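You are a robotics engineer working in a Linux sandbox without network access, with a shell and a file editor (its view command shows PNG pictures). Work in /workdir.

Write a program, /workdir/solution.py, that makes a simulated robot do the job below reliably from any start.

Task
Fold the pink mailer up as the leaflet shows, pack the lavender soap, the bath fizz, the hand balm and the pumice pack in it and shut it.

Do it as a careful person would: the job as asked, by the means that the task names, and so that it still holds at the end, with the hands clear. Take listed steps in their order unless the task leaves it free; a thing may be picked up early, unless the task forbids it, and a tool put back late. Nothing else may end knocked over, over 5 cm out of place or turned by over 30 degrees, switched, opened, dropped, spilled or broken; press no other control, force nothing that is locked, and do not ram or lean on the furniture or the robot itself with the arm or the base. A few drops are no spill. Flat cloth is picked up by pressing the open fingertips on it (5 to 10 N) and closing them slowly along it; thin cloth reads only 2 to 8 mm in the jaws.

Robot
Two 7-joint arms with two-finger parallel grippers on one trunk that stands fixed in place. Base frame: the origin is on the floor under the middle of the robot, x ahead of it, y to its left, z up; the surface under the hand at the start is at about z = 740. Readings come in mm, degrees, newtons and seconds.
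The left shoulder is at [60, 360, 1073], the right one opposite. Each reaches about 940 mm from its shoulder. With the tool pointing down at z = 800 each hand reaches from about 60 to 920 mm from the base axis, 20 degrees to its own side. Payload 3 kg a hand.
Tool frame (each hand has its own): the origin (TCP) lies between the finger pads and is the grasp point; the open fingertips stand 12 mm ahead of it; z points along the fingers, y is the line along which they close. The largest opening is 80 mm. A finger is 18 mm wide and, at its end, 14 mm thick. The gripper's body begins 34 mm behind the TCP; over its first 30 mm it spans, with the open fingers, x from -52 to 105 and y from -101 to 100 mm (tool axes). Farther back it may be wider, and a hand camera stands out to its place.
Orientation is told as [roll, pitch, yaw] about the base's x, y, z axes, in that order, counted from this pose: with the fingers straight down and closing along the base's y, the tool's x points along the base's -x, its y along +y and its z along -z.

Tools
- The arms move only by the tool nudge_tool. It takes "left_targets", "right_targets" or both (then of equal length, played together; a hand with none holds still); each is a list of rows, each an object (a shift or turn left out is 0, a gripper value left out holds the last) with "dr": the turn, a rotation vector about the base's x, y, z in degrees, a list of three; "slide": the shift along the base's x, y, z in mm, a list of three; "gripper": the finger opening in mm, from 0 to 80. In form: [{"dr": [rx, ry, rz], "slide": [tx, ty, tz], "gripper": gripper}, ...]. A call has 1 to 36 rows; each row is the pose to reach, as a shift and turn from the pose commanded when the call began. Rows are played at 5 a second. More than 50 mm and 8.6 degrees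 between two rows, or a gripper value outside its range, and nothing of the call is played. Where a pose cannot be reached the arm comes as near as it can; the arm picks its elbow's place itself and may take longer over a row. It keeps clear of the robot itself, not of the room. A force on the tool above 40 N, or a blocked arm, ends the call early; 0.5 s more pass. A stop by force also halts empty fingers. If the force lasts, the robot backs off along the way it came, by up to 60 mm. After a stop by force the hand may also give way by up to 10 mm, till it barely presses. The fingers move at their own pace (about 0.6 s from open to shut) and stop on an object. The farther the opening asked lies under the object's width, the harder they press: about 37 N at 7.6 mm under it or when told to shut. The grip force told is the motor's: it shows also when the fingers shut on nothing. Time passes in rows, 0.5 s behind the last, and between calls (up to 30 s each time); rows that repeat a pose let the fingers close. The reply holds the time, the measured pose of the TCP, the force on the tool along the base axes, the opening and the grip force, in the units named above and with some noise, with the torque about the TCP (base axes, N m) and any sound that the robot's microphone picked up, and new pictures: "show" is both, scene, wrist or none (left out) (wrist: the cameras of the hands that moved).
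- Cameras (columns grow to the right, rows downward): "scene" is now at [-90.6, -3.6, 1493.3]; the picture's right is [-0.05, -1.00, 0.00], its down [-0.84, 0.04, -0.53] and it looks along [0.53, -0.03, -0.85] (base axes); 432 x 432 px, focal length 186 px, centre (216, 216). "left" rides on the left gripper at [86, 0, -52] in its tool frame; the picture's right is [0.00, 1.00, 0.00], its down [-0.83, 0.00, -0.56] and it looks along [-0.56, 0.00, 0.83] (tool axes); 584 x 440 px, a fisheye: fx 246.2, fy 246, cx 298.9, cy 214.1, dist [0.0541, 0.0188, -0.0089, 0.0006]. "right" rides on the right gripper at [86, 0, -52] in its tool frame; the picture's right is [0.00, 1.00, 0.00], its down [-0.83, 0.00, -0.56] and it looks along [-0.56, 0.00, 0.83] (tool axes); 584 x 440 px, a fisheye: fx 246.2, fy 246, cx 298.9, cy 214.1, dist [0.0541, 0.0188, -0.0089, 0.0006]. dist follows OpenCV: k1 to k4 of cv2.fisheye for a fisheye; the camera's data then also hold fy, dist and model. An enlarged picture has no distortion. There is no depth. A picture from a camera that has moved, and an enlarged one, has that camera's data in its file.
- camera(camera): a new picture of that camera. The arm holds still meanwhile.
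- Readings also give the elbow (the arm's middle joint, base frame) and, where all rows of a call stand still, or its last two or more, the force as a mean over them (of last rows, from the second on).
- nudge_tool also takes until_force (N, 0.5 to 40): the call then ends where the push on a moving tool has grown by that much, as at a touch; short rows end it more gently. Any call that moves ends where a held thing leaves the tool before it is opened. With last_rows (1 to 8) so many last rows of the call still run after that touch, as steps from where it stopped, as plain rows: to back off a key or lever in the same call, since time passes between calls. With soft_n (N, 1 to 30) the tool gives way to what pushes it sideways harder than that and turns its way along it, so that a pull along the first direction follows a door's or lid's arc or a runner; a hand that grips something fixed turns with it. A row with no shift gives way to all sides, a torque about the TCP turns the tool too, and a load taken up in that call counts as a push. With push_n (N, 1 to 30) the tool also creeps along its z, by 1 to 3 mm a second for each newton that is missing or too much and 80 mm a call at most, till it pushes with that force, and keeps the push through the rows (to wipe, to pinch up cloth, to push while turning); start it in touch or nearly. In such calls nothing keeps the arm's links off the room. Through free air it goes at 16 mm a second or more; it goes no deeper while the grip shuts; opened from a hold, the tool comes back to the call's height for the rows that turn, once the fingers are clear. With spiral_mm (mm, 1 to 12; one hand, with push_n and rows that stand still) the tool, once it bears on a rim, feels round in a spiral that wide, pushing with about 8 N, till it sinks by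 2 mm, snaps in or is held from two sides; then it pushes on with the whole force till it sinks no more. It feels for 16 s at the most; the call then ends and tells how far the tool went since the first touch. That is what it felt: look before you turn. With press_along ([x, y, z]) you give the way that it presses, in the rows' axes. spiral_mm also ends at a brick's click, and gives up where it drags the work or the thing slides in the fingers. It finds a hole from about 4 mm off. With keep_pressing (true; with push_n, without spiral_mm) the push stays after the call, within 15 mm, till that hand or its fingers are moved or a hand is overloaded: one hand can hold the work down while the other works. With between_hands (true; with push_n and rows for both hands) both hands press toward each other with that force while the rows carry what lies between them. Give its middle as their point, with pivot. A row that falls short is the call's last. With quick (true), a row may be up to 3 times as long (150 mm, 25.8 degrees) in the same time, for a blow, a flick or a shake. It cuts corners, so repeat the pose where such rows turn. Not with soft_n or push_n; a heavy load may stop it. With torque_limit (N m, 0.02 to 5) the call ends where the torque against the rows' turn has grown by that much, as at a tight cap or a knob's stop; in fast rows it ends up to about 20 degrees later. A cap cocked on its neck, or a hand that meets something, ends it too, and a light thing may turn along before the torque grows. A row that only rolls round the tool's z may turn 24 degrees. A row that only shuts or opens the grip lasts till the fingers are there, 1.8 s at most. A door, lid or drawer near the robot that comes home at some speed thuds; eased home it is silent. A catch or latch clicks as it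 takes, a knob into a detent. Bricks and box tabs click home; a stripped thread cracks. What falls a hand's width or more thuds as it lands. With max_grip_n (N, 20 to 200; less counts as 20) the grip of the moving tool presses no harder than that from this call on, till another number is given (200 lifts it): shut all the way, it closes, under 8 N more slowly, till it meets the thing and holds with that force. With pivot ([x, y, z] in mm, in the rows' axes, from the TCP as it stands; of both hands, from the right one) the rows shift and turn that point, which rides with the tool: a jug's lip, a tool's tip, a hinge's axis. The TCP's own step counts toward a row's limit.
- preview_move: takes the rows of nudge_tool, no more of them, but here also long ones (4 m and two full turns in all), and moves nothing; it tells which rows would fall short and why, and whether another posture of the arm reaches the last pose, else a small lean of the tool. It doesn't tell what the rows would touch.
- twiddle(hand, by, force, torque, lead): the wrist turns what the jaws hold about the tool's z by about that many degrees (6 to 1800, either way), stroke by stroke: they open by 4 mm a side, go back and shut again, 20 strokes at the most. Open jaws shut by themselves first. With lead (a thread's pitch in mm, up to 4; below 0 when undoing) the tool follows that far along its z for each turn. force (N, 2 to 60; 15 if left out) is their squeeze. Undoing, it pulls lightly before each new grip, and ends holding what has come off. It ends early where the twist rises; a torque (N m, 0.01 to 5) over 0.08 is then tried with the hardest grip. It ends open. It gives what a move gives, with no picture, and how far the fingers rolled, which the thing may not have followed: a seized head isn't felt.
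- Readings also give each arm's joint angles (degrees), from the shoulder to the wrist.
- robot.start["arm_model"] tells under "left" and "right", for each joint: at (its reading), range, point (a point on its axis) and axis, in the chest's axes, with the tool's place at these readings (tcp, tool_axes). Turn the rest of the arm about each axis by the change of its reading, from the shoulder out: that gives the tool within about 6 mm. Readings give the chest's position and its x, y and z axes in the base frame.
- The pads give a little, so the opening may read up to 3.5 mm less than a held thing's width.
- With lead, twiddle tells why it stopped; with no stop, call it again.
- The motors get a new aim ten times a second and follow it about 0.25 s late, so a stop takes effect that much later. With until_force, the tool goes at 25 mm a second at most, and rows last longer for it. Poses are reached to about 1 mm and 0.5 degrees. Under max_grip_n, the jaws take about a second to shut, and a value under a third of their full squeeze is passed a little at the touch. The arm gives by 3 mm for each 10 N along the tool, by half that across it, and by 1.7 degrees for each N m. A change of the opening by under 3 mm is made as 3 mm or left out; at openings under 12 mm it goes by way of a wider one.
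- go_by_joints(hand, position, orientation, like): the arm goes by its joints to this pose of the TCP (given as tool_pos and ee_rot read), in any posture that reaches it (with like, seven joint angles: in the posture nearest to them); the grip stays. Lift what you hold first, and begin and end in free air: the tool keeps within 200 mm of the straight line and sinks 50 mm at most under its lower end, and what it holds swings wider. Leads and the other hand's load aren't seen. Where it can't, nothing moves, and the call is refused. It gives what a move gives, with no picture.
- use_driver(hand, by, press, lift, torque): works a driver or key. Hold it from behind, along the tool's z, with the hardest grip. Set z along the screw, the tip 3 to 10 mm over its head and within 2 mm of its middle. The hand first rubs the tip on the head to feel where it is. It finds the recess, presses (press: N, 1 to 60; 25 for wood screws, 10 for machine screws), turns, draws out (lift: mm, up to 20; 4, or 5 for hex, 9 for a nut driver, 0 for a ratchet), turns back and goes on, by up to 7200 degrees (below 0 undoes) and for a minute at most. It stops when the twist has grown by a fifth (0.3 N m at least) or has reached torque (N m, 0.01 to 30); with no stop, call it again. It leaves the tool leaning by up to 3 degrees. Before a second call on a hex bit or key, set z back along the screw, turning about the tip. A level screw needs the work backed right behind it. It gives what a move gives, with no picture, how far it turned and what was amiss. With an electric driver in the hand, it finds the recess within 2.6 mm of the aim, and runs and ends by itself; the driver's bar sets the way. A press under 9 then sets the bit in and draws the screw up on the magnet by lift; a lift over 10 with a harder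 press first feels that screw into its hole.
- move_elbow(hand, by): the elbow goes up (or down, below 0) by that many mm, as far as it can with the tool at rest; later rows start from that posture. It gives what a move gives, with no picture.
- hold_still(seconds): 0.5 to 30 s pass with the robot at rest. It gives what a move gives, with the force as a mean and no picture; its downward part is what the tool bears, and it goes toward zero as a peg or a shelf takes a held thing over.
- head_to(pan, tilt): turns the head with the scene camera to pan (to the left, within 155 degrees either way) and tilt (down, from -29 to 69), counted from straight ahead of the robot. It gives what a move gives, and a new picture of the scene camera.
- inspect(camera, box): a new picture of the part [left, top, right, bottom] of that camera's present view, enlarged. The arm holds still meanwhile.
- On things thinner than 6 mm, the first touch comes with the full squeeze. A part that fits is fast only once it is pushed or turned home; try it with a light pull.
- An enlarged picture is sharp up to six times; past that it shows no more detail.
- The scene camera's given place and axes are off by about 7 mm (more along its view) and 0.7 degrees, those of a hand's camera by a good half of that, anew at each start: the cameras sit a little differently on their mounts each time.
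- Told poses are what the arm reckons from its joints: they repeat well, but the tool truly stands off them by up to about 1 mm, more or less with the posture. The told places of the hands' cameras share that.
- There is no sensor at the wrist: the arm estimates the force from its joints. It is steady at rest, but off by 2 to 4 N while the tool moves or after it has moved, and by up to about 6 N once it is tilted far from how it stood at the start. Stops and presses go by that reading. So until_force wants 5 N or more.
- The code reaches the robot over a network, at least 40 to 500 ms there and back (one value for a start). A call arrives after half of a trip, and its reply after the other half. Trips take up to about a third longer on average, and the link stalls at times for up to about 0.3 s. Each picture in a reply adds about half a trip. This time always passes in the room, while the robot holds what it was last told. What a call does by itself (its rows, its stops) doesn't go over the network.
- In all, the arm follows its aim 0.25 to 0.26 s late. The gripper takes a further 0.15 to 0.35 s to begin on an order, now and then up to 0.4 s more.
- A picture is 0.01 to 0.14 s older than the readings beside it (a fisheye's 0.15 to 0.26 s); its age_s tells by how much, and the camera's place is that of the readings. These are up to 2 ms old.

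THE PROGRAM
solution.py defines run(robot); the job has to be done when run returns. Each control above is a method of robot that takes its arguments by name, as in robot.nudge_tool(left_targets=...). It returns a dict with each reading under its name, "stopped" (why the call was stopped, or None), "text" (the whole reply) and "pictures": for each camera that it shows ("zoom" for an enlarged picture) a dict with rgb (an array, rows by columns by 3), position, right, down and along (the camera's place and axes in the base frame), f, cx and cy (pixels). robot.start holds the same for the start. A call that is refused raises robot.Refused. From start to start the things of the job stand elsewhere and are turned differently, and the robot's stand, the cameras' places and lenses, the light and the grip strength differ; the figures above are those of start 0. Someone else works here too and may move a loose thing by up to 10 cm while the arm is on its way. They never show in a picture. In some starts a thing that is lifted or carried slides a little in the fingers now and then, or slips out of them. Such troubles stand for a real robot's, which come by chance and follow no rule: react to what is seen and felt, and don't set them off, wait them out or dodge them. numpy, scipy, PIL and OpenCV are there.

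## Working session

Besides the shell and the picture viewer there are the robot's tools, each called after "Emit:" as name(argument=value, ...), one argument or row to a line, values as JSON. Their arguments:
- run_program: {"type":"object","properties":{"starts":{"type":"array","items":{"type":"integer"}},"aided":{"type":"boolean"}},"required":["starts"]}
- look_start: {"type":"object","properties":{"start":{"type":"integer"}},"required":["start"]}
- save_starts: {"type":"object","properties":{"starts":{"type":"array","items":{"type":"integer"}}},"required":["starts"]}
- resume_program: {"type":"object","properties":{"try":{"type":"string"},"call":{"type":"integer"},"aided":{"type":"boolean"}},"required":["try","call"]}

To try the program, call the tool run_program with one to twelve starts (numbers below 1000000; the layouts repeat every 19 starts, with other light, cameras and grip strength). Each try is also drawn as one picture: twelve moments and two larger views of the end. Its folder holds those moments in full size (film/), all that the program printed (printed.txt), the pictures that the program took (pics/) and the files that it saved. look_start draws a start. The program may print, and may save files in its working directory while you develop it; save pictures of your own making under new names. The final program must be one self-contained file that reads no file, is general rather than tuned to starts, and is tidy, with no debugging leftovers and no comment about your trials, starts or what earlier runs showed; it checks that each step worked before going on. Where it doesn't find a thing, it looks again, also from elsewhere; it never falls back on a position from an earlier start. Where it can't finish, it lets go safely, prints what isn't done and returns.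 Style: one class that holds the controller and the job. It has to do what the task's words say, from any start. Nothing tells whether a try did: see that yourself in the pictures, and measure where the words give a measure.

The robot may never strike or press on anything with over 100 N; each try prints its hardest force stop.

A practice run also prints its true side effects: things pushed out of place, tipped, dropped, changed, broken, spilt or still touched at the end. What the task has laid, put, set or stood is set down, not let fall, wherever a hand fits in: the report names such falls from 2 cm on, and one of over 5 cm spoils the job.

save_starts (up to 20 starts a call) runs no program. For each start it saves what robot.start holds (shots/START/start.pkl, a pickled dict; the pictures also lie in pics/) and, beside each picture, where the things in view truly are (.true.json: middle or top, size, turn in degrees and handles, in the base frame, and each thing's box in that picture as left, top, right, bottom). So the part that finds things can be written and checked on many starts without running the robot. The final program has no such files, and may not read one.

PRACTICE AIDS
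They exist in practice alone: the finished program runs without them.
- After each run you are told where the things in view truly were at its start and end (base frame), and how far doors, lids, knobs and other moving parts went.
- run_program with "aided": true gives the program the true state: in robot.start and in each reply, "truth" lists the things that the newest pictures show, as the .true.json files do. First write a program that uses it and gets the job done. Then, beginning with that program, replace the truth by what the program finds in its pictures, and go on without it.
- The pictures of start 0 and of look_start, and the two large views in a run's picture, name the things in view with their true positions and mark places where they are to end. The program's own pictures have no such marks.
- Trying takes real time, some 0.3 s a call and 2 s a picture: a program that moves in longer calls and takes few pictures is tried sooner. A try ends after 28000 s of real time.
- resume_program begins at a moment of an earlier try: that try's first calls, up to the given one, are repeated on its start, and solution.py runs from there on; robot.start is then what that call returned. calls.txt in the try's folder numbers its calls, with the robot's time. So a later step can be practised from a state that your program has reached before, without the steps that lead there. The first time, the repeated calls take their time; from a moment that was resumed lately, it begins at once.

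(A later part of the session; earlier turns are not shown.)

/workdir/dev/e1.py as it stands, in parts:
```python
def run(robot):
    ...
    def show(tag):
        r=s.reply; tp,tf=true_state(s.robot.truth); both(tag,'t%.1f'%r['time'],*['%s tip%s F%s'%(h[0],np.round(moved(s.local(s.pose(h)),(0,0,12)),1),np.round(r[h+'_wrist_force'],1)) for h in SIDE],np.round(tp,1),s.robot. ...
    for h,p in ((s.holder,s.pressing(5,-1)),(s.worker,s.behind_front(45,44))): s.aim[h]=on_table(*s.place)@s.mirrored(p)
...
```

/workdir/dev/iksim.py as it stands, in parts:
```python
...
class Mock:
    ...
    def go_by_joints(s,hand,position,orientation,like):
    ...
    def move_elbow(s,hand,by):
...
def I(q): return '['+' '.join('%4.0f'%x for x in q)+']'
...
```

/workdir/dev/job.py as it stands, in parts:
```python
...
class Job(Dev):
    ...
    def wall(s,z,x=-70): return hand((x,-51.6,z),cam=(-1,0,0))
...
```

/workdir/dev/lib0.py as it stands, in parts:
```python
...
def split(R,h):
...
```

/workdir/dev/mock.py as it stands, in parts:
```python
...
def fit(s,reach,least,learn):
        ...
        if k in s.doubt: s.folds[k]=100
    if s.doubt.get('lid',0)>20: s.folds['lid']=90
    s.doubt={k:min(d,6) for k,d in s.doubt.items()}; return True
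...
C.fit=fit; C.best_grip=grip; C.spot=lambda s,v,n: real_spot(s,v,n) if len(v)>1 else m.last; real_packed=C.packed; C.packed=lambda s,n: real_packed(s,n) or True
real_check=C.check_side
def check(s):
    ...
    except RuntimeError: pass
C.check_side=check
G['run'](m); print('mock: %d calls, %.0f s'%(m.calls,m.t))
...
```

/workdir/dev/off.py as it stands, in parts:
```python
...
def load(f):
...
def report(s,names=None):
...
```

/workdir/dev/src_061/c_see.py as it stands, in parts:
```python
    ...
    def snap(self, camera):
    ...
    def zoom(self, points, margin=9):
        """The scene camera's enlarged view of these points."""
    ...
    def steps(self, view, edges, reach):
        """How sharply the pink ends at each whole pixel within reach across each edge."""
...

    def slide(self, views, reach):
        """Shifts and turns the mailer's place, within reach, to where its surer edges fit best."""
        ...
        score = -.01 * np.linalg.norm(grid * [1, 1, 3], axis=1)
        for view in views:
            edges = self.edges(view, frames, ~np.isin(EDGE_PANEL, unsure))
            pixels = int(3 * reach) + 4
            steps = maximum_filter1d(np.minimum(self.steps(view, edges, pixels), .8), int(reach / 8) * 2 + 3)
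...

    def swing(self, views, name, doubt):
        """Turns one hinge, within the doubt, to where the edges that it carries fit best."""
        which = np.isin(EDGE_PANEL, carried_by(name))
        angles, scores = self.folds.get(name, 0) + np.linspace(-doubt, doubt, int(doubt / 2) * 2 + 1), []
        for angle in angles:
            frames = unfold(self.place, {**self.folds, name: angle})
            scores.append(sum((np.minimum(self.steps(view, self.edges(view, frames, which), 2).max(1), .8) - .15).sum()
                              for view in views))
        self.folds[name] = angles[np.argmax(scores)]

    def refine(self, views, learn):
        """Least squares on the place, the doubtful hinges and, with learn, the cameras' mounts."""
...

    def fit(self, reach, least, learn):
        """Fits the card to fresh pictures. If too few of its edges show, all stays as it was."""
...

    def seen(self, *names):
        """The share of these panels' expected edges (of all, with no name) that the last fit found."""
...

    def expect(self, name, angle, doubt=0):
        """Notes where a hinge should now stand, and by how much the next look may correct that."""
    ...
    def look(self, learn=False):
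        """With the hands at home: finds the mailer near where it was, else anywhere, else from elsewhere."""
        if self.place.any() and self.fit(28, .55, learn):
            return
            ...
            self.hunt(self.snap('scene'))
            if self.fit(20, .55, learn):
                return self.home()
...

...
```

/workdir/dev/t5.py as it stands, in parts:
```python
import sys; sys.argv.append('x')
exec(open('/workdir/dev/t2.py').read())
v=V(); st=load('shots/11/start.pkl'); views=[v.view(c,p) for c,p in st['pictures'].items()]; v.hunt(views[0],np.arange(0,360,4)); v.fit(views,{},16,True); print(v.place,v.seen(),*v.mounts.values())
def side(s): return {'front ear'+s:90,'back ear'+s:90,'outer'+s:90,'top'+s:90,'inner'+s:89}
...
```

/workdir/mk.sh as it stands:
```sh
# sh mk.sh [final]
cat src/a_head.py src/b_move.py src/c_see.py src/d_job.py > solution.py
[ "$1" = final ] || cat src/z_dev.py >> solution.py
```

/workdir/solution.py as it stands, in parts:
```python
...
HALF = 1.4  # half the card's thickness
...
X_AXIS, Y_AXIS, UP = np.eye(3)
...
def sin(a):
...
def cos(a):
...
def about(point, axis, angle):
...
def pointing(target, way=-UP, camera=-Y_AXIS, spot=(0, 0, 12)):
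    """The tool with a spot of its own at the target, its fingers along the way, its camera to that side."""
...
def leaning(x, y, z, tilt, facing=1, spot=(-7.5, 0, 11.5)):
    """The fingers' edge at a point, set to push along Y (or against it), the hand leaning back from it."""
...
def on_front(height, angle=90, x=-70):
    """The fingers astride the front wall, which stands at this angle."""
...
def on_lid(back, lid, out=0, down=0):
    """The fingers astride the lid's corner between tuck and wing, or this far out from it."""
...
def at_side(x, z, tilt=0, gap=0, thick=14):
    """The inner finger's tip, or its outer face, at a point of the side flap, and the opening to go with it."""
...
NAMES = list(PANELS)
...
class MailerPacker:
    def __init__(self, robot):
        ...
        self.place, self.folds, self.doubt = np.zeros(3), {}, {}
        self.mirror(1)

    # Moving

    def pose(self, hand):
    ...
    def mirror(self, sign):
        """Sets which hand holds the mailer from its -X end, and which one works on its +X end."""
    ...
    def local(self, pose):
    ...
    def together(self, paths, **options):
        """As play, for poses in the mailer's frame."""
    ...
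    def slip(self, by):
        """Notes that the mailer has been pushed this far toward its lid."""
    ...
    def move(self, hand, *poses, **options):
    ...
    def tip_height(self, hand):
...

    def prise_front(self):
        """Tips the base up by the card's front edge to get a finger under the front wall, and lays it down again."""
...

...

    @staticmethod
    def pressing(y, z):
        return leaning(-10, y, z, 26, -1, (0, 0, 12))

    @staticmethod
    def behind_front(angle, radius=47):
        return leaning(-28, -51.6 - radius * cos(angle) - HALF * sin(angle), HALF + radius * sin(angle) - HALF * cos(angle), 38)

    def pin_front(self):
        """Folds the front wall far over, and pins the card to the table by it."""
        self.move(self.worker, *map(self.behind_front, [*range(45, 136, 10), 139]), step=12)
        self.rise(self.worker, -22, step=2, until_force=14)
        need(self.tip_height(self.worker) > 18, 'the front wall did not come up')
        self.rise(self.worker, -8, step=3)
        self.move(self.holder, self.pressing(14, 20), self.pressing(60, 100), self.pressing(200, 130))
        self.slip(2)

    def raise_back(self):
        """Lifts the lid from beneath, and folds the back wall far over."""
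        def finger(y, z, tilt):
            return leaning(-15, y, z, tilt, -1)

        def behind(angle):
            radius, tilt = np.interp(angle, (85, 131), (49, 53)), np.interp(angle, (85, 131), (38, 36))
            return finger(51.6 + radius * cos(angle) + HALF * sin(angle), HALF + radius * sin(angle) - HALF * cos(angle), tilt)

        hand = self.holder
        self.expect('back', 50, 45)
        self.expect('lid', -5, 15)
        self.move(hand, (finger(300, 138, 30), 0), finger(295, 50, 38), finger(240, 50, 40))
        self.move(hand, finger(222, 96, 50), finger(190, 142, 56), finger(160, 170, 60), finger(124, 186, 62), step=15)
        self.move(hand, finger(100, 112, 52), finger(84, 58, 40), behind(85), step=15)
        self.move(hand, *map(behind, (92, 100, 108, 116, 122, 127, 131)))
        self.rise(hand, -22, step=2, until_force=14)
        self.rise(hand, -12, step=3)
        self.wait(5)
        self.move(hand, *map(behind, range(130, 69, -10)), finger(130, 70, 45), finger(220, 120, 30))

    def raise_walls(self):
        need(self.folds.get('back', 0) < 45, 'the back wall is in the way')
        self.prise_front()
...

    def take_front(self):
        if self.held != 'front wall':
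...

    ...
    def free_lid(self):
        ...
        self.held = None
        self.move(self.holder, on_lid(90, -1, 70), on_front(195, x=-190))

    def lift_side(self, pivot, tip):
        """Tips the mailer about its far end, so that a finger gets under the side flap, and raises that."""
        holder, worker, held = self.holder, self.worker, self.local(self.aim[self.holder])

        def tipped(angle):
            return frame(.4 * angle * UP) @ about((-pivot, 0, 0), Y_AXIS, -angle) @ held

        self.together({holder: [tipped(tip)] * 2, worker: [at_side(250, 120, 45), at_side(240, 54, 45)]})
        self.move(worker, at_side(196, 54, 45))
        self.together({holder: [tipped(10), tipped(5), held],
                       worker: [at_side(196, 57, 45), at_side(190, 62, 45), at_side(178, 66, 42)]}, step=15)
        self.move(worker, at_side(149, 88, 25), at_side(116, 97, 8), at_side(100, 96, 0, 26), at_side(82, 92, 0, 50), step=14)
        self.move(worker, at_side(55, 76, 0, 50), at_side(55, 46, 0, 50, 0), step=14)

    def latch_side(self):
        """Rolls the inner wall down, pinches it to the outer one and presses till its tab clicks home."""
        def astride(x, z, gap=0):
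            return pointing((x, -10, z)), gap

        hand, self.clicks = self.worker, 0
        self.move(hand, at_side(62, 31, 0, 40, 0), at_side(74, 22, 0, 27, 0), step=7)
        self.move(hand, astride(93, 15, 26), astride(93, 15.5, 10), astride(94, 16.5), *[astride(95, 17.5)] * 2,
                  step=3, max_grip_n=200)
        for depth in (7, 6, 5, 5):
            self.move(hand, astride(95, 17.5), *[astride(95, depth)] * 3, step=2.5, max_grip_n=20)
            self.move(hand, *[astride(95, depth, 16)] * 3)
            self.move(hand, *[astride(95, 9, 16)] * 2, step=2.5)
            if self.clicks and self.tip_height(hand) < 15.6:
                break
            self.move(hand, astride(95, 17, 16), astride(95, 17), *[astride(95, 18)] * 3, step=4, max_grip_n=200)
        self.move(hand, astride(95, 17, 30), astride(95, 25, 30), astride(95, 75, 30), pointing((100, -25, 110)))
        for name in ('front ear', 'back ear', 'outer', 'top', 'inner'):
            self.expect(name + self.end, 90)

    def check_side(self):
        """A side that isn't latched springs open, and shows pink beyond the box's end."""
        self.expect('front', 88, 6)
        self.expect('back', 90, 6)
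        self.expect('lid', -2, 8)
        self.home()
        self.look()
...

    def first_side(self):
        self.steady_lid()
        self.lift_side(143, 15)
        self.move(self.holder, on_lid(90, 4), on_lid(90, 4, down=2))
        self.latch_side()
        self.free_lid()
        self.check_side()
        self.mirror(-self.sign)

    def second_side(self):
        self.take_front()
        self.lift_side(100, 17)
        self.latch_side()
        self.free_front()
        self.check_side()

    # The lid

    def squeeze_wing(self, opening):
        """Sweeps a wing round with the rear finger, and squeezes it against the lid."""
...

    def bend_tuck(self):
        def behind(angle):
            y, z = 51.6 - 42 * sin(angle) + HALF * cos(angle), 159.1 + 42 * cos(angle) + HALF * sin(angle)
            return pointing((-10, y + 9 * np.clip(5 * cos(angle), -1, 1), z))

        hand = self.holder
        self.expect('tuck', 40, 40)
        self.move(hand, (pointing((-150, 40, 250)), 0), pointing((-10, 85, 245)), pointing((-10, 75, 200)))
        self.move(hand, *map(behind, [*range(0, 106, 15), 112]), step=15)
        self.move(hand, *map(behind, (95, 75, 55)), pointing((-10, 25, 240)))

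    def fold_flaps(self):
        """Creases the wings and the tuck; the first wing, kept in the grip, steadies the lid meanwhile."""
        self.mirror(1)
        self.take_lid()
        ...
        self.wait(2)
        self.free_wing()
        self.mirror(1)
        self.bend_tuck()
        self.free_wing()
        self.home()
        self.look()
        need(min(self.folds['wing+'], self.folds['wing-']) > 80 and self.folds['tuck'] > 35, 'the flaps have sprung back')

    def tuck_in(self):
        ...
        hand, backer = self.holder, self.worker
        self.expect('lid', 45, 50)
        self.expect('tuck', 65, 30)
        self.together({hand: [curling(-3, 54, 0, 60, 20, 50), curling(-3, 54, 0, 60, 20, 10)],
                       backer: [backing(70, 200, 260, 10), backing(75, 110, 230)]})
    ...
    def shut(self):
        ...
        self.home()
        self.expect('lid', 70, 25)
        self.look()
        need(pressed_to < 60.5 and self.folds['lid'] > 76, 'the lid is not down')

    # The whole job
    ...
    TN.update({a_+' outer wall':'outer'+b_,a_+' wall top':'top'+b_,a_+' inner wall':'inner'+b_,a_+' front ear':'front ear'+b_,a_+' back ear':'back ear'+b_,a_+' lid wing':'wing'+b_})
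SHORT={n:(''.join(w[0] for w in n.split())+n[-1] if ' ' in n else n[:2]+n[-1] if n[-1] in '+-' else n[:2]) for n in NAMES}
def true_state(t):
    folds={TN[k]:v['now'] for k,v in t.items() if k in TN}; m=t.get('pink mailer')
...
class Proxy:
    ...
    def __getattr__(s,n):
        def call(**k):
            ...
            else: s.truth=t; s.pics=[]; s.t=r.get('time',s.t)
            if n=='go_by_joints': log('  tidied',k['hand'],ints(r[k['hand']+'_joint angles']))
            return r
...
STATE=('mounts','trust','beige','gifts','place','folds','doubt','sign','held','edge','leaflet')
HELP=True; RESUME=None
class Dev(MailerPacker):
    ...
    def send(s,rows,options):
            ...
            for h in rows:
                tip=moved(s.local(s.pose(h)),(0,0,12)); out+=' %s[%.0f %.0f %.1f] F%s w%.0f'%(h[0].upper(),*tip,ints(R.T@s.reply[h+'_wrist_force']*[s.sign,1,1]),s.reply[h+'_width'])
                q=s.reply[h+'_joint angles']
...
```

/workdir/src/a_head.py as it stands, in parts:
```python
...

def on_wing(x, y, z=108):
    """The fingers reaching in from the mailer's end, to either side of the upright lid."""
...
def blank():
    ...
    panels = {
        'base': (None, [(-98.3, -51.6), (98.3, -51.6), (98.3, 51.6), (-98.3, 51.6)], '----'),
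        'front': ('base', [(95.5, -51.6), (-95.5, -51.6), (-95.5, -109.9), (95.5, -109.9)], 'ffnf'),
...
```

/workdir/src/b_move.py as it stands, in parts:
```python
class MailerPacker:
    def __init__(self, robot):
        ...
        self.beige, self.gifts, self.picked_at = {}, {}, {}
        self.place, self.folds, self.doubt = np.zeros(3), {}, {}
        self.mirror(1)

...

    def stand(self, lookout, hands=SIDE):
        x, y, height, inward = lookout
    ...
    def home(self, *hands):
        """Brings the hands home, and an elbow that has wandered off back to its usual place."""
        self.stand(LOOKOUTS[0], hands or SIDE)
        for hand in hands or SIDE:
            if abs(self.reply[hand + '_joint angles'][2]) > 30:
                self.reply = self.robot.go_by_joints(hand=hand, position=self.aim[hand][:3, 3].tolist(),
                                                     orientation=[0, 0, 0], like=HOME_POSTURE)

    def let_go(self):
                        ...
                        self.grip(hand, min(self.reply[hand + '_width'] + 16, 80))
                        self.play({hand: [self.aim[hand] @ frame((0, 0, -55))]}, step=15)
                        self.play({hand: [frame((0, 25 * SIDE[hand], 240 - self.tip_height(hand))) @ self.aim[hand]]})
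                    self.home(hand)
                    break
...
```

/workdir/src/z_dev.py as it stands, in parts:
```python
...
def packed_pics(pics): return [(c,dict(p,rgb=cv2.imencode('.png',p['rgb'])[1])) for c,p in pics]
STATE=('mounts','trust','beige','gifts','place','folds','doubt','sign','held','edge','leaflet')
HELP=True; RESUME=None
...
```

View /tmp/o.png

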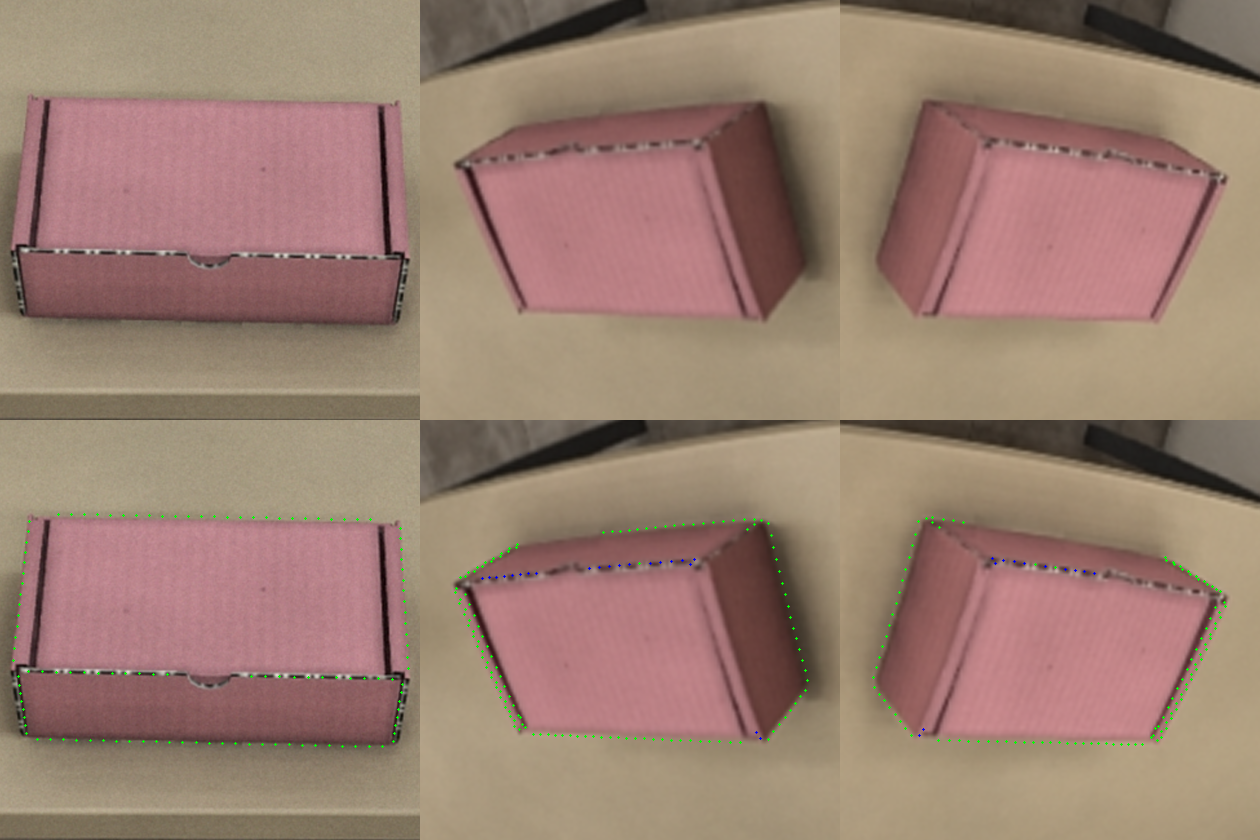

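```bash
cd /workdir; mkdir -p dev/src_069 && cp src/* dev/src_069/ && python3 - <<'EOF'
def sub(f,a,b):
    s=open(f).read(); assert s.count(a)==1,(f,a,s.count(a)); open(f,'w').write(s.replace(a,b))
A,B,C,D,Z=('src/%s.py'%n for n in('a_head','b_move','c_see','d_job','z_dev'))
# base hinges on its back edge
sub(A,"'base': (None, [(-98.3, -51.6), (98.3, -51.6), (98.3, 51.6), (-98.3, 51.6)], '----'),","'base': (None, [(98.3, 51.6), (-98.3, 51.6), (-98.3, -51.6), (98.3, -51.6)], '----'),")
sub(A,"def on_wing(x, y, z=108):","def on_wing(x, y, z=124):")
sub(B,"        self.place, self.folds, self.doubt = np.zeros(3), {}, {}\n","        self.place, self.folds, self.doubt, self.other_shapes = np.zeros(3), {}, {}, []\n")
sub(B,'''        self.stand(LOOKOUTS[0], hands or SIDE)
        for hand in hands or SIDE:
            if abs(self.reply[hand + '_joint angles'][2]) > 30:
                self.reply = self.robot.go_by_joints(hand=hand, position=self.aim[hand][:3, 3].tolist(),
                                                     orientation=[0, 0, 0], like=HOME_POSTURE)
''','''        x, y, height, _ = LOOKOUTS[0]
        try:
            self.stand(LOOKOUTS[0], hands or SIDE)
        except RuntimeError as trouble:
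            need('could not reach' in str(trouble), trouble)
        for hand in hands or SIDE:
            goal = upright(x, y * SIDE[hand], height)
            if self.swivel(hand) > 30 or not np.allclose(self.aim[hand], goal):
                self.reply = self.robot.go_by_joints(hand=hand, position=goal[:3, 3].tolist(), orientation=[0, 0, 0],
                                                     like=HOME_POSTURE)
                self.aim[hand] = self.pose(hand) if self.reply['stopped'] else goal
                need(not self.reply['stopped'], self.reply['stopped'])
''')
sub(B,'''    def stand(self, lookout, hands=SIDE):''','''    def swivel(self, hand):
        return abs(self.reply[hand + '_joint angles'][2])

    def elbow_up(self, hand):
        """Brings a swung-out elbow back on top, so that it doesn't flip backward when the arm draws in."""
        if self.swivel(hand) > 35:
            self.reply = self.robot.move_elbow(hand=hand, by=200)

    def stand(self, lookout, hands=SIDE):''')
sub(B,'''frame((0, 0, -55))]}, step=15)
''','''frame((0, 0, -55))]}, step=15)
                        self.elbow_up(hand)
''')
# vision
sub(C,'''    def swing(self, views, name, doubt):
        """Turns one hinge, within the doubt, to where the edges that it carries fit best."""
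        which = np.isin(EDGE_PANEL, carried_by(name))
        angles, scores = self.folds.get(name, 0) + np.linspace(-doubt, doubt, int(doubt / 2) * 2 + 1), []
        for angle in angles:
            frames = unfold(self.place, {**self.folds, name: angle})
            scores.append(sum((np.minimum(self.steps(view, self.edges(view, frames, which), 2).max(1), .8) - .15).sum()
                              for view in views))
        self.folds[name] = angles[np.argmax(scores)]
''','''    def sharpness(self, name, angle):
        """How sharply the last pictures show each edge that a hinge carries, were it at this angle."""
        frames, which = unfold(self.place, {**self.folds, name: angle}), np.isin(EDGE_PANEL, carried_by(name))
        return np.concatenate([self.steps(view, self.edges(view, frames, which), 2).max(1) for view in self.views])

    def swing(self, name, doubt):
        """Turns one hinge, within the doubt, to where the edges that it carries fit best."""
        angles = self.folds.get(name, 0) + np.linspace(-doubt, doubt, int(doubt / 2) * 2 + 1)
        self.folds[name] = max(angles, key=lambda angle: (np.minimum(self.sharpness(name, angle), .8) - .15).sum())
''')
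sub(C,"    def slide(self, views, reach):","    def slide(self, reach):")
sub(C,'''        for view in views:
            edges = self.edges(view, frames, ~np''','''        for view in self.views:
            edges = self.edges(view, frames, ~np''')
sub(C,"    def refine(self, views, learn):","    def refine(self, learn):")
sub(C,'''            for view in views:
                edges = self.edges(view, frames)
''','''            for view in self.views:
                edges = self.edges(view, frames)
''')
s=open(C).read(); i=s.index("    def fit(self, reach, least, learn):"); j=s.index("    def seen(self, *names):")
s=s[:i]+'''    def belief(self):
        return self.place, dict(self.folds), dict(self.doubt), self.trust, np.array(list(self.mounts.values()))

    def adopt(self, place, folds, doubt, trust, errors):
        self.place, self.folds, self.doubt, self.trust = place, dict(folds), dict(doubt), trust
        for error, value in zip(self.mounts.values(), errors):
            error[:] = value

    def fit(self, reach, least, learn):
        """Fits the card to fresh pictures, in the shape expected or in one that a mishap may have left.

        If too few of its edges show, all stays as it was.
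        """
        corners = [moved(M, outline) for M, (_, outline, _) in zip(unfold(self.place, self.folds), PANELS.values())]
        self.views = [self.zoom(np.concatenate(corners))] + [self.snap(hand) for hand in SIDE]
        before, fits = self.belief(), []
        for shape in [{}] + self.other_shapes:
            for name, angle_and_doubt in shape.items():
                self.expect(name, *angle_and_doubt)
            self.slide(reach)
            for name, doubt in self.doubt.items():
                if doubt > 4:
                    self.swing(name, doubt)
            self.refine(learn)
            fits.append((self.seen(), self.hits, self.belief()))
            self.adopt(*before)
        share, self.hits, found = max(fits, key=lambda fit: fit[0])
        if share > least:
            self.adopt(*found)
            self.doubt, self.other_shapes = {name: min(doubt, 6) for name, doubt in self.doubt.items()}, []
        return share > least

'''+s[j:]
s=s.replace('''        if self.place.any() and self.fit(28, .55, learn):''','''        least = .55 if learn else .48
        if self.place.any() and self.fit(28, least, learn):''').replace("if self.fit(20, .55, learn):","if self.fit(20, least, learn):")
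open(C,'w').write(s)
sub(Z,"'doubt','sign'","'doubt','other_shapes','sign'")
EOF
python3 - <<'EOF'
import sys; sys.path.insert(0,'/workdir/dev')
from off import *
import time
for n in (3,5,13,16,2):
  for f in sorted(glob.glob('/workdir/runs/069_start%d/f*insist*'%n)):
    s=load(f); tp,tf=s.true
    s.expect('front',45,50); s.expect('back',50,45); s.expect('lid',-5,15)
    s.other_shapes=[{'base':(a,4),'back':(a,4),'lid':(0,0)} for a in range(8,41,5)]
    t=time.time(); d=np.linalg.norm((s.place-tp)[:2]); ok=s.fit(28,.48,False); z=pickle.load(open(f,'rb'))['truth']['pink mailer']['centre'][2]-741
    print(n,f[-14:-4],'off %.0f'%d,ok,report(s),'z%.0f'%z,'%.1fs'%(time.time()-t))
EOF
```

```text
3 f07_insist off 13 True seen 0.92 n529 err[1.4 -3.3 -0.2] ba=18/?(0.0) fr=30/30(0.9) ba=17/?(0.0) z16 2.7s
3 f09_insist off 81 False seen 0.10 n543 err[-15.6 79.2 -4.5] fr=45/89(0.1) ba=50/?(0.0) li=-5/66(0.0) z0 2.7s
3 f10_insist off 8 False seen 0.45 n501 err[-8.2 1.2 -1.7] fr=45/89(0.7) ba=50/?(0.0) li=-5/66(0.0) z0 2.7s
3 f11_insist off 0 False seen 0.44 n583 err[0.0 0.0 0.0] fr=45/89(0.7) ba=50/?(0.0) li=-5/66(0.0) z0 2.7s
5 f03_insist off 1 True seen 0.90 n649 err[-0.0 -0.8 0.1] fr=0/?(0.9) ba=0/-0(0.0) li=-0/-0(0.4) z0 2.7s
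5 f08_insist off 42 True seen 0.68 n558 err[-0.1 -4.4 -0.2] ba=19/?(0.0) fr=63/63(0.6) ba=19/19(0.0) z17 2.7s
5 f10_insist off 33 True seen 0.91 n575 err[0.5 -2.6 -0.2] ba=17/?(0.0) fr=63/63(0.8) ba=17/18(0.0) z16 2.6s
5 f12_insist off 9 True seen 0.85 n542 err[0.1 -1.6 -0.2] ba=9/?(0.0) fr=48/48(0.9) ba=9/9(0.0) z9 2.6s
13 f07_insist off 36 True seen 0.68 n489 err[-0.8 1.8 0.1] ba=19/?(0.0) fr=65/62(0.4) ba=19/19(0.0) z18 2.6s
13 f08_insist off 0 True seen 0.82 n526 err[-0.6 1.4 0.1] ba=18/?(0.0) fr=62/62(0.5) ba=18/19(0.0) z18 2.7s
13 f09_insist off 0 True seen 0.84 n534 err[-0.8 1.6 0.1] ba=18/?(0.0) fr=61/62(0.5) ba=18/19(0.0) z18 2.7s
16 f07_insist off 12 True seen 0.87 n493 err[0.8 -0.2 -0.1] fr=84/85(0.6) ba=78/79(0.8) li=-8/-9(0.3) z0 2.6s
16 f08_insist off 1 True seen 0.85 n498 err[1.0 -0.3 -0.1] fr=85/85(0.7) ba=78/79(0.8) li=-8/-9(0.2) z0 2.6s
16 f09_insist off 1 True seen 0.88 n511 err[1.1 -0.6 -0.1] fr=85/85(0.7) ba=78/79(0.8) li=-8/-9(0.3) z0 2.6s
2 f03_insist off 1 True seen 0.88 n575 err[0.6 -0.6 0.2] fr=0/0(0.9) ba=0/?(0.0) li=-1/?(0.4) z0 2.6s
2 f08_insist off 50 False seen 0.17 n421 err[-4.2 -50.0 0.9] fr=45/85(0.1) ba=50/?(0.0) li=-5/40(0.0) z0 2.6s
2 f09_insist off 3 True seen 0.65 n459 err[0.3 0.4 0.1] fr=85/85(0.8) ba=50/?(0.0) li=23/40(0.2) z0 2.7s
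2 f10_insist off 0 True seen 0.67 n473 err[0.4 0.3 0.1] fr=85/85(0.8) ba=53/?(0.4) li=23/40(0.4) z0 2.7s
2 f17_insist off 132 False seen 0.09 n385 err[-80.4 -105.0 133.2] fr=45/69(0.2) ba=50/15(0.0) li=-5/10(0.0) z15 2.7s
2 f18_insist off 130 False seen 0.08 n483 err[-76.4 -105.0 133.2] fr=45/69(0.0) ba=50/15(0.0) li=-5/10(0.0) z15 2.7s
2 f19_insist off 130 False seen 0.08 n494 err[-76.4 -105.0 133.2] fr=45/69(0.1) ba=50/15(0.0) li=-5/10(0.0) z15 2.7s
2 f20_insist off 130 False seen 0.09 n283 err[-76.4 -105.0 133.2] fr=45/69(0.0) ba=50/15(0.0) li=-5/?(0.1) z15 2.6s
2 f21_insist off 130 False seen 0.10 n414 err[-76.3 -105.0 133.2] fr=45/69(0.1) ba=50/15(0.0) li=-5/10(0.0) z15 2.7s
```

```bash
cd /workdir; python3 - <<'EOF'
def sub(f,a,b):
    s=open(f).read(); assert s.count(a)==1,(f,a,s.count(a)); open(f,'w').write(s.replace(a,b))
def between(f,a,b,new):
    s=open(f).read(); i=s.index(a); j=s.index(b,i); open(f,'w').write(s[:i]+new+s[j:])
A,B,C,D,Z=('src/%s.py'%n for n in('a_head','b_move','c_see','d_job','z_dev'))
between(D,"    def prise_front(self):","    def take_front(self):",'''    @staticmethod
    def pressing(y, z):
        """The wide open hand bearing on the card from the lid's side."""
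        return about((-10, y, 0), UP, 6) @ leaning(-10, y, z, 26, -1, (0, 0, 12))

    @staticmethod
    def behind_front(angle, radius=47):
        y, z = -51.6 - radius * cos(angle) - HALF * sin(angle), HALF + radius * sin(angle) - HALF * cos(angle)
        return leaning(-28, y, z, 38)

    def prise_base(self):
        """Tips the base up by the card's front edge, with a fingertip that starts on the table."""
        def flank(y, z, tilt):
            return pointing((-28, y, z), (0, sin(tilt), -cos(tilt)), -X_AXIS, (0, 14, 12))

        def edge(angle, out=0):
            radius = np.interp(angle, (0, 25, 58), (156, 153, 143)) + out
            height = radius * sin(angle)
            return flank(51.6 - radius * cos(angle), floor + height, min(1.8 * height, 20 + .45 * height, 52))

        hand = self.worker
        self.move(hand, flank(-140, 90, 3), flank(-118, 8, 0))
        floor = min(self.touch(hand), 1.8) - .1
        self.rise(hand, 1.5)
        self.move(hand, flank(-114, floor + 1, 0), flank(-113, floor, 0), edge(0), edge(0), step=4)
        self.move(hand, *map(edge, np.r_[0:5.1:.5, 6:28.1:1.5, 31:59:3]), step=8)
        self.move(hand, *(edge(angle, .4 * (58 - angle)) for angle in range(53, 22, -5)), flank(-150, 70, 30))
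        self.slip(5)

    def get_under_front(self):
        """Creases the back hinge by tipping the base up, and lays the base down again with a finger under the front wall."""
        def beneath(angle):
            return leaning(-28, 51.6 - 134 * cos(angle), 134 * sin(angle), min(55, 25 + .9 * angle))

        holder, worker = self.holder, self.worker
        self.together({holder: [(self.pressing(170, 185), 80)], worker: [(leaning(-28, -130, 170, 10), 0)]})
        self.glance(learn=not self.folds)
        front, back = self.folds.get('front', 0), self.folds.get('back', 0)
        self.expect('base', 0)
        self.expect('front', 45, 50)
        self.expect('back', 50, 45)
        self.other_shapes = [{'base': (angle, 4), 'back': (angle, 4)} for angle in range(8, 41, 5)]
        self.move(holder, self.pressing(66, 170), self.pressing(70, 14))
        self.touch(holder)
        self.rise(holder, -7)
        if back < 12 and front < 20:
            self.prise_base()
        self.move(worker, leaning(-28, -150, 70, 20), leaning(-28, -130, 27, 35), leaning(-28, -82, 27, 35))
        if front < 50:
            self.move(worker, *map(beneath, [*range(15, 56, 5), *range(50, 19, -5)]))
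        self.move(holder, self.pressing(70, 14), self.pressing(70, 50), self.pressing(3, 60), step=10)
        self.slip(3)
        self.together({holder: [self.pressing(4, 20), self.pressing(5, 1.5)],
                       worker: [self.behind_front(50, 44), self.behind_front(45, 44)]}, step=4, retries=0)
        self.slip(-2)

    def pin_front(self):
        """Folds the front wall far over, and pins the card to the table by it."""
        self.move(self.worker, *map(self.behind_front, [*range(45, 136, 10), 139]), step=5, retries=0)
        self.rise(self.worker, -22, step=2, until_force=14)
        need(self.tip_height(self.worker) > 18, 'the front wall did not come up')
        self.rise(self.worker, -8, step=3)
        self.move(self.holder, self.pressing(14, 20), self.pressing(60, 100))
        self.elbow_up(self.holder)
        self.slip(2)

    def raise_back(self):
        """Lifts the lid from beneath, and folds the back wall far over.

        The hand lies low until its body has passed the tuck's edge, which would buckle the lid.
        """
        def finger(y, z, tilt):
            return leaning(-15, y, z, tilt, -1)

        def behind(angle):
            radius, tilt = np.interp(angle, (85, 131), (49, 53)), np.interp(angle, (85, 131), (38, 36))
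            y, z = 51.6 + radius * cos(angle) + HALF * sin(angle), HALF + radius * sin(angle) - HALF * cos(angle)
            return finger(y, z, tilt)

        hand = self.holder
        self.move(hand, finger(200, 130, 26), (finger(300, 138, 28), 0), finger(295, 44, 28), finger(243, 39, 30))
        self.move(hand, finger(222, 96, 50), finger(190, 142, 56), finger(156, 170, 60), finger(120, 185, 62),
                  finger(88, 192, 64), step=15)
        self.move(hand, finger(80, 140, 64), finger(73, 94, 62), finger(77, 58, 42), behind(85), step=15)
        self.move(hand, *map(behind, (92, 100, 108, 116, 122, 127, 131)))
        self.rise(hand, -22, step=2, until_force=14)
        self.rise(hand, -12, step=3)
        self.wait(5)
        self.move(hand, *map(behind, range(130, 69, -10)), finger(130, 70, 45), finger(220, 120, 30))

    def raise_walls(self):
        if self.folds.get('back', 0) < 50:
            self.get_under_front()
            self.pin_front()
            self.raise_back()
            self.expect('lid', -5, 15)
            self.move(self.worker, *map(self.behind_front, range(140, 69, -10)),
                      leaning(-28, -110, 100, 20), leaning(90, -130, 140, 0))
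            self.elbow_up(self.worker)
            self.slip(15)
            self.home()
            self.look()
        need(self.folds['front'] > 70 and self.folds['back'] > 50, 'the walls do not stand')

''')
sub(D,'''        self.move(self.holder, on_lid(90, -1, 70), on_front(195, x=-190))
''','''        self.move(self.holder, on_lid(90, -1, 70))
        self.elbow_up(self.holder)
        self.move(self.holder, on_front(195, x=-190))
''')
between(D,"    def lift_side(self, pivot, tip):","    def first_side(self):",'''    def lift_side(self, pivot, tip):
        """Tips the mailer about its far end, so that a finger gets under the side flap, and raises that."""
        holder, worker, held = self.holder, self.worker, self.local(self.aim[self.holder])

        def tipped(angle):
            return frame(.4 * angle * UP) @ about((-pivot, 0, 0), Y_AXIS, -angle) @ held

        self.together({holder: [tipped(tip)] * 2, worker: [at_side(250, 120, 45), at_side(240, 54, 45)]})
        self.move(worker, at_side(196, 54, 45))
        self.together({holder: [tipped(10), tipped(5), held],
                       worker: [at_side(196, 57, 45), at_side(190, 62, 45), at_side(178, 66, 42)]}, step=15)
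        self.move(worker, at_side(149, 88, 25), at_side(116, 97, 8), at_side(100, 96, 0, 26), at_side(82, 92, 0, 50), step=14)
        self.move(worker, at_side(55, 76, 0, 50), at_side(55, 46, 0, 50, 0), step=14)

    def raise_side(self, pivot, tip):
        """Gets the side's outer wall upright, with the inner one rolled over it and both between the fingers."""
        end = self.end
        curled = self.folds.get('top' + end, 0) + self.folds.get('inner' + end, 0) > 70
        self.other_shapes = [{'outer' + end: (outer, 25), 'top' + end: (top, 6), 'inner' + end: (inner, 25),
                              'front': (84, 6), 'back': (82, 10), 'lid': (-2, 8)}
                             for outer, top, inner in ((50, 50, 65), (45, 20, 25), (20, 0, 0))]
        for name in ('front ear', 'back ear', 'outer', 'top', 'inner'):
            self.expect(name + end, 90)
        if not curled:
            return self.lift_side(pivot, tip)
        self.move(self.worker, at_side(130, 160, 25, 80, 0), at_side(88, 130, 25, 80, 0), at_side(88, 76, 25, 80, 0))
        self.move(self.worker, at_side(68, 70, 25, 66, 0), at_side(58, 62, 25, 52, 0), at_side(55, 46, 0, 50, 0), step=8)

    def latch_side(self):
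        """Rolls the inner wall down, pinches it to the outer one and presses till its tab clicks home.

        A tight pinch guides the tab well but hinders the press, so several are tried.
        """
        def astride(x, z, gap=0):
            return pointing((x, -10, z)), gap

        hand, self.clicks = self.worker, 0
        self.move(hand, at_side(62, 31, 0, 40, 0), at_side(74, 22, 0, 27, 0), step=7)
        self.move(hand, astride(93, 15, 26), astride(93, 15.5, 10), astride(94, 16.5), *[astride(95, 17.5)] * 2,
                  step=3, max_grip_n=200)
        for gap, depth in ((9.7, 8), (0, 7), (9.2, 6), (10.3, 6), (0, 5), (11, 6)):
            if gap:
                self.move(hand, *[astride(95, 17.5, 14)] * 2, *[astride(95, 17.5, gap)] * 3)
            self.move(hand, astride(95, 17.5, gap), *[astride(95, depth, gap)] * 3, step=2.5, max_grip_n=20)
            self.move(hand, *[astride(95, depth, 16)] * 3)
            self.move(hand, *[astride(95, 9, 16)] * 2, step=2.5)
            if self.clicks and self.tip_height(hand) < 15.8:
                break
            self.move(hand, astride(95, 17, 16), astride(95, 17), *[astride(95, 18)] * 3, step=4, max_grip_n=200)
        self.move(hand, astride(95, 17, 30), astride(95, 25, 30), astride(95, 75, 30), pointing((100, -25, 110)))

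    def check_side(self):
        """A side that isn't latched springs open."""
        self.expect('front', 88.5)
        self.expect('back', 90)
        self.expect('lid', -2, 8)
        self.home()
        self.look()
        need(self.latched(), 'the side has sprung open')

    def latched(self):
        return self.folds.get('outer' + self.end, 0) > 85

''')
between(D,"    def first_side(self):","    # The lid",'''    def first_side(self):
        if not self.latched():
            self.steady_lid()
            self.raise_side(143, 15)
            self.move(self.holder, on_lid(90, 4), on_lid(90, 4, down=2))
            self.latch_side()
            self.free_lid()
            self.check_side()
        self.mirror(-self.sign)

    def second_side(self):
        if not self.latched():
            self.take_front()
            self.raise_side(100, 17)
            self.latch_side()
            self.free_front()
            self.check_side()

''')
between(D,"    def bend_tuck(self):","    def fold_flaps(self):",'''    def bend_tuck(self):
        def finger(x, y, z):
            return pointing((x, y, z), (sin(20), 0, -cos(20)), -X_AXIS)

        def behind(angle):
            y, z = 51.6 - 47 * sin(angle) + HALF * cos(angle), 160.5 + 47 * cos(angle) + HALF * sin(angle)
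            return finger(25, y + 14 * np.clip(5 * cos(angle), -1, 1), z)

        hand = self.holder
        self.move(hand, (finger(-150, 50, 250), 0), finger(25, 86, 245), finger(25, 80, 207))
        self.move(hand, *map(behind, [*range(0, 106, 15), 112]), step=15)
        self.move(hand, *map(behind, (95, 75, 55)), finger(10, 25, 240), finger(-120, 25, 250))

''')
sub(D,'''        self.free_wing()
        self.home()
        self.look()
        need(min(self.folds['wing+'], self.folds['wing-']) > 80 and self.folds['tuck'] > 35, 'the flaps have sprung back')
''','''        self.free_wing()
        self.home()
        self.look()
        need(min(self.folds['wing+'], self.folds['wing-']) > 80, 'a wing has sprung back')
        for angle in range(0, 31, 3):
            need(np.count_nonzero(self.sharpness('tuck', angle) > .35) < 45, 'the tuck has sprung back')
''')
sub(D,'''        self.mirror(1)
        self.take_lid()
        self.move(self.holder, on_lid(90, 0))''','''        self.mirror(1)
        self.expect('tuck', 55)
        self.take_lid()
        self.move(self.holder, on_lid(90, 0))''')
sub(D,'''        self.expect('lid', 45, 50)
        self.expect('tuck', 65, 30)
''','''        self.expect('wing+', 100)
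        self.expect('wing-', 100)
        self.expect('lid', 45, 50)
        self.expect('tuck', 65, 30)
''')
sub(D,'''        self.expect('lid', 70, 25)
        self.look()
        need(pressed_to < 60.5 and self.folds['lid'] > 76,''','''        self.expect('lid', 70, 25)
        self.expect('tuck', 88)
        self.look()
        need(pressed_to < 60.5 and self.folds['lid'] > 78,''')
sub(Z,"""' %s[%.0f %.0f %.1f] F%s w%.0f'""","""' %s[%.0f %.0f %.1f] F%s w%.1f'""")
sub(Z,"            if n=='go_by_joints': log(","            if n=='move_elbow': log('  elbow',k['hand'],ints(r[k['hand']+'_joint angles']),r['stopped'],[l for l in r['text'].split('\\n') if not l.startswith(('time','left_','right_','chest','head pan','left joints allow','right joints allow','stops so far'))])\n            if n=='go_by_joints': log(")
sub(Z,"SHORT={n:","SHORT={'base':'B'}|{n:")
sub(Z,"for n in NAMES}\ndef true","for n in NAMES[1:]}\ndef true")
sub(Z,"HELP=True;","HELP=False;")
EOF
sh mk.sh; python3 dev/mock.py; grep -n "latched\|def check_side" -A0 solution.py
```

```text
Could not fold in the first back ear: the back ear has sprung back
Could not fold in the first back ear: the back ear has sprung back
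Could not fold in the first back ear: the back ear has sprung back
Could not fold in the first back ear: the back ear has sprung back
Not done: fold in the first back ear; fold up the first side; fold in the second front ear; fold in the second back ear; fold up the second side; pack the lavender soap; pack the bath fizz; pack the hand balm; pack the pumice pack; crease the wings and the tuck; shut the lid
t=392
mock: 225 calls, 392 s
1146:    def check_side(self):
1147:        """A side that isn't latched springs open."""
--
1153:        need(self.latched(), 'the side has sprung open')
--
1155:    def latched(self):
--
1159:        if not self.latched():
--
1169:        if not self.latched():
```

```bash
cd /workdir; python3 - <<'EOF'
s=open('dev/mock.py').read()
s=s.replace("    if s.doubt.get('lid',0)>20","    for k in s.doubt:\n        if 'ear' in k: s.folds[k]=88\n    s.other_shapes=[]\n    if s.doubt.get('lid',0)>20").replace("C.check_side=check","C.check_side=check; C.sharpness=lambda s,*a: np.zeros(3) if s.gifts=={} and s.folds.get('tuck') else real_sharp(s,*a)").replace("real_check=C.check_side","real_check=C.check_side; real_sharp=C.sharpness")
open('dev/mock.py','w').write(s)
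EOF
python3 dev/mock.py; python3 - <<'EOF'
import sys; sys.path.insert(0,'/workdir/dev')
from off import *
for f in sorted(glob.glob('/workdir/runs/069_start*/f*check_side*')+glob.glob('/workdir/runs/069_start8/f1[4-9]_insist*')):
    out=[]
    for only in (0,1,None):
        s=load(f); end=s.end
        shapes=[{'outer' + end: (outer, 25), 'top' + end: (top, 6), 'inner' + end: (inner, 25),'front': (84, 6), 'back': (82, 10), 'lid': (-2, 8)} for outer, top, inner in ((50, 50, 65), (45, 20, 25), (20, 0, 0))]
        s.expect('front',88.5); s.expect('back',90)
        for name in ('front ear', 'back ear', 'outer', 'top', 'inner'): s.expect(name + end, 90)
        if only==1:
            for k,v in shapes[0].items(): s.expect(k,*v)
        s.other_shapes=[] if only==0 else shapes
        ok=s.fit(28,0,False); out.append('%.2f'%s.seen())
    print(f[18:-4],out,report(s,['front','back','lid','outer'+end,'top'+end,'inner'+end]))
EOF
```

```text
Could not shut the lid: the lid is not down
Could not shut the lid: the lid is not down
Could not shut the lid: the lid is not down
Could not shut the lid: the lid is not down
Not done: shut the lid
t=668
mock: 384 calls, 668 s
start0/f13_check_side ['0.83', '0.83', '0.83'] seen 0.83 n529 err[1.9 0.8 -0.5] fr=87/?(0.9) ba=89/?(0.0) li=1/?(0.3) ou-=84/90(0.7) to-=56/90(0.0) in-=54/?(0.3)
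start0/f17_check_side ['0.83', '0.86', '0.86'] seen 0.86 n474 err[1.9 0.6 -0.1] fr=88/?(0.8) ba=89/?(0.0) li=-2/?(0.3) ou+=89/90(0.8) to+=55/90(0.8) in+=83/89(0.8)
start1/f13_check_side ['0.80', '0.85', '0.85'] seen 0.85 n492 err[2.7 0.1 -0.4] fr=87/?(0.8) ba=88/?(0.2) li=1/?(0.4) ou-=89/90(0.6) to-=54/90(0.8) in-=85/89(0.7)
start1/f17_check_side ['0.77', '0.85', '0.85'] seen 0.85 n456 err[2.8 0.8 -0.1] fr=88/?(0.9) ba=88/?(0.0) li=2/?(0.3) ou+=89/90(0.8) to+=52/91(0.8) in+=87/89(0.7)
start14/f13_check_side ['0.84', '0.85', '0.85'] seen 0.85 n484 err[2.4 1.0 0.0] fr=87/?(0.9) ba=89/?(0.0) li=2/?(0.3) ou+=89/90(0.8) to+=52/90(0.8) in+=80/?(0.7)
start14/f17_check_side ['0.77', '0.79', '0.79'] seen 0.79 n449 err[2.9 0.3 -0.2] fr=88/?(0.9) ba=89/?(0.0) li=0/?(0.4) ou-=89/90(0.7) to-=55/91(0.8) in-=89/89(0.7)
start6/f13_check_side ['0.86', '0.90', '0.90'] seen 0.90 n483 err[2.6 -0.2 0.0] fr=87/?(0.9) ba=90/?(0.2) li=-1/?(0.4) ou-=89/90(0.8) to-=53/90(0.7) in-=83/89(0.7)
start6/f17_check_side ['0.82', '0.85', '0.85'] seen 0.85 n454 err[2.9 0.2 -0.2] fr=88/?(0.9) ba=88/?(0.0) li=-1/?(0.4) ou+=89/90(0.7) to+=55/91(0.8) in+=66/89(0.6)
start7/f13_check_side ['0.88', '0.91', '0.91'] seen 0.91 n484 err[2.5 -0.5 -0.2] fr=87/?(0.9) ba=91/?(0.2) li=-2/?(0.4) ou-=89/90(0.8) to-=54/90(0.7) in-=83/89(0.7)
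start7/f17_check_side ['0.84', '0.81', '0.84'] seen 0.84 n478 err[2.1 -0.2 -0.2] fr=88/?(0.9) ba=90/?(0.0) li=-4/?(0.3) ou+=90/90(0.8) to+=90/90(0.9) in+=90/89(0.0)
start8/f13_check_side ['0.23', '0.83', '0.83'] seen 0.83 n570 err[2.1 -0.2 0.2] fr=83/?(0.9) ba=79/?(0.2) li=-0/?(0.4) ou+=51/51(0.6) to+=48/50(0.4) in+=68/66(0.6)
start8/f14_insist ['0.41', '0.82', '0.82'] seen 0.82 n569 err[2.2 -0.0 0.2] fr=83/?(0.9) ba=79/?(0.4) li=0/?(0.4) ou+=51/51(0.5) to+=48/50(0.5) in+=68/66(0.6)
start8/f16_insist ['0.18', '0.77', '0.77'] seen 0.77 n570 err[2.4 -0.2 -0.1] fr=84/?(0.9) ba=80/?(0.4) li=-1/?(0.4) ou+=44/46(0.7) to+=56/50(0.6) in+=57/62(0.5)
start8/f18_insist ['0.41', '0.74', '0.74'] seen 0.74 n589 err[2.2 -0.2 0.1] fr=84/?(0.8) ba=80/?(0.0) li=-0/?(0.5) ou+=43/43(0.6) to+=37/50(0.8) in+=62/62(0.2)
start9/f13_check_side ['0.85', '0.81', '0.85'] seen 0.85 n526 err[1.9 0.0 -0.0] fr=88/?(0.8) ba=90/?(0.2) li=-1/?(0.3) ou-=90/90(0.7) to-=90/90(0.9) in-=90/89(0.0)
start9/f17_check_side ['0.81', '0.86', '0.86'] seen 0.86 n461 err[2.1 0.3 -0.4] fr=88/?(0.9) ba=89/?(0.0) li=-3/?(0.4) ou+=89/90(0.8) to+=53/90(0.8) in+=86/89(0.7)
```

```bash
cd /workdir; python3 - <<'EOF'
def sub(f,a,b):
    s=open(f).read(); assert s.count(a)==1,(f,a,s.count(a)); open(f,'w').write(s.replace(a,b))
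A,B,C,D,Z=('src/%s.py'%n for n in('a_head','b_move','c_see','d_job','z_dev'))
sub(C,'''            self.adopt(*before)
''','''            self.adopt(*before)
            if fits[0][0] > .66:
                break
''')
sub(D,"return self.folds.get('outer' + self.end, 0) > 85","return self.folds.get('outer' + self.end, 0) > 78")
EOF
sh mk.sh; python3 dev/mock.py | tail -2; python3 - <<'EOF'
import sys; sys.path.insert(0,'/workdir/dev')
from off import *
for f in sorted(glob.glob('/workdir/runs/069_start*/f*_raise_walls*')):
    s=load(f); s.expect('front',45,50); s.expect('back',50,45); s.expect('lid',-5,15)
    s.other_shapes=[{'base':(a,4),'back':(a,4)} for a in range(8,41,5)]
    ok=s.fit(28,.48,False); print(f[18:-4],ok,report(s))
EOF
cat > dev/ik3.py <<'EOF'
import sys; sys.path.insert(0,'dev')
from iksim import *
G,C=load()
for place,sign in(((478,-67,-2),1),((437,67,-179),-1),((400,67,-179),-1),((574,60,-179),-1)):
    m=Mock(); s=C(m); s.place=np.array(place,float); s.mirror(sign)
    s.raise_walls(); h=3 if s.holder=='left' else 4
    Q=np.array([t[h] for t in m.trace]); print(place,'holder min',I(Q.min(0)),'max',I(Q.max(0)),'end',I(m.trace[-1][3]),I(m.trace[-1][4]))
m=Mock(); s=C(m); s.place=np.array([470,0,-90.]); s.folds=dict(front=88,back=90,lid=0); s.sharpness=lambda *a:np.zeros(1); s.fold_flaps()
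for t in m.trace:
    if t[0]=='bend_tuck': print(I(t[3]))
EOF
python3 dev/ik3.py
```

```text
t=667
mock: 384 calls, 667 s
start0/f07_raise_walls True seen 0.87 n504 err[1.4 1.4 0.1] fr=84/85(0.6) ba=79/?(0.8) li=-0/-2(0.2)
start1/f07_raise_walls True seen 0.86 n490 err[0.8 0.5 0.2] fr=85/85(0.7) ba=77/78(0.8) li=-9/-10(0.1)
start14/f07_raise_walls True seen 0.83 n499 err[1.0 0.4 0.0] fr=85/85(0.6) ba=77/77(0.7) li=-9/-10(0.2)
start2/f12_raise_walls False seen 0.02 n477 err[9.3 -242.3 -0.4] fr=45/69(0.2) ba=50/15(0.0) li=-5/10(0.0)
start2/f13_raise_walls False seen 0.07 n340 err[-80.4 -105.0 137.2] fr=45/69(0.1) ba=50/15(0.0) li=-5/10(0.3)
start2/f14_raise_walls False seen 0.07 n484 err[-76.4 -105.0 133.2] fr=45/69(0.1) ba=50/15(0.0) li=-5/10(0.0)
start2/f15_raise_walls False seen 0.05 n343 err[-76.4 -105.0 133.2] fr=45/69(0.0) ba=50/15(0.0) li=-5/?(0.1)
start2/f16_raise_walls False seen 0.05 n490 err[-80.3 -105.0 133.2] fr=45/69(0.1) ba=50/15(0.0) li=-5/10(0.2)
start6/f07_raise_walls True seen 0.85 n513 err[1.8 0.3 -0.2] fr=84/85(0.7) ba=76/77(0.8) li=-8/-9(0.1)
start7/f07_raise_walls True seen 0.88 n533 err[0.9 0.9 -0.0] fr=85/85(0.8) ba=77/?(0.8) li=-6/-8(0.2)
start8/f07_raise_walls True seen 0.81 n499 err[0.7 -0.5 0.3] fr=82/85(0.6) ba=77/77(0.6) li=-9/-9(0.1)
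start9/f07_raise_walls True seen 0.83 n515 err[0.3 0.6 0.2] fr=83/85(0.5) ba=76/77(0.8) li=-9/-10(0.2)
(478, -67, -2) holder min [   4  -29  -11  120    0   13 -145] max [  46   37    6  153   95   57    4] end [   4  -29    1  153    0   55    4] [   7  -29   -2  153   -1   55    6]
(437, 67, -179) holder min [   4  -29  -18  123    0   14 -150] max [  55   35    0  154  103   56    5] end [   6  -29   -1  153   -1   55    5] [   4  -29    0  153    0   55    5]
(400, 67, -179) holder min [   5  -29  -28  127   -0   15 -154] max [  64   33   -0  160  110   55    5] end [   5  -29   -0  153   -0   55    5] [   5  -29   -0  153   -0   55    5]
(574, 60, -179) holder min [   4  -29   -3  109    0   17 -139] max [  35   44   13  153   85   55    4] end [  -3  -29    8  153    4   55    1] [   4  -29    1  153    0   55    4]
[  41   16   -5  118   30   38  -77]
[  44   14   -1  133   38   24  -81]
[  36   -7  -12  140   26   41  -84]
```

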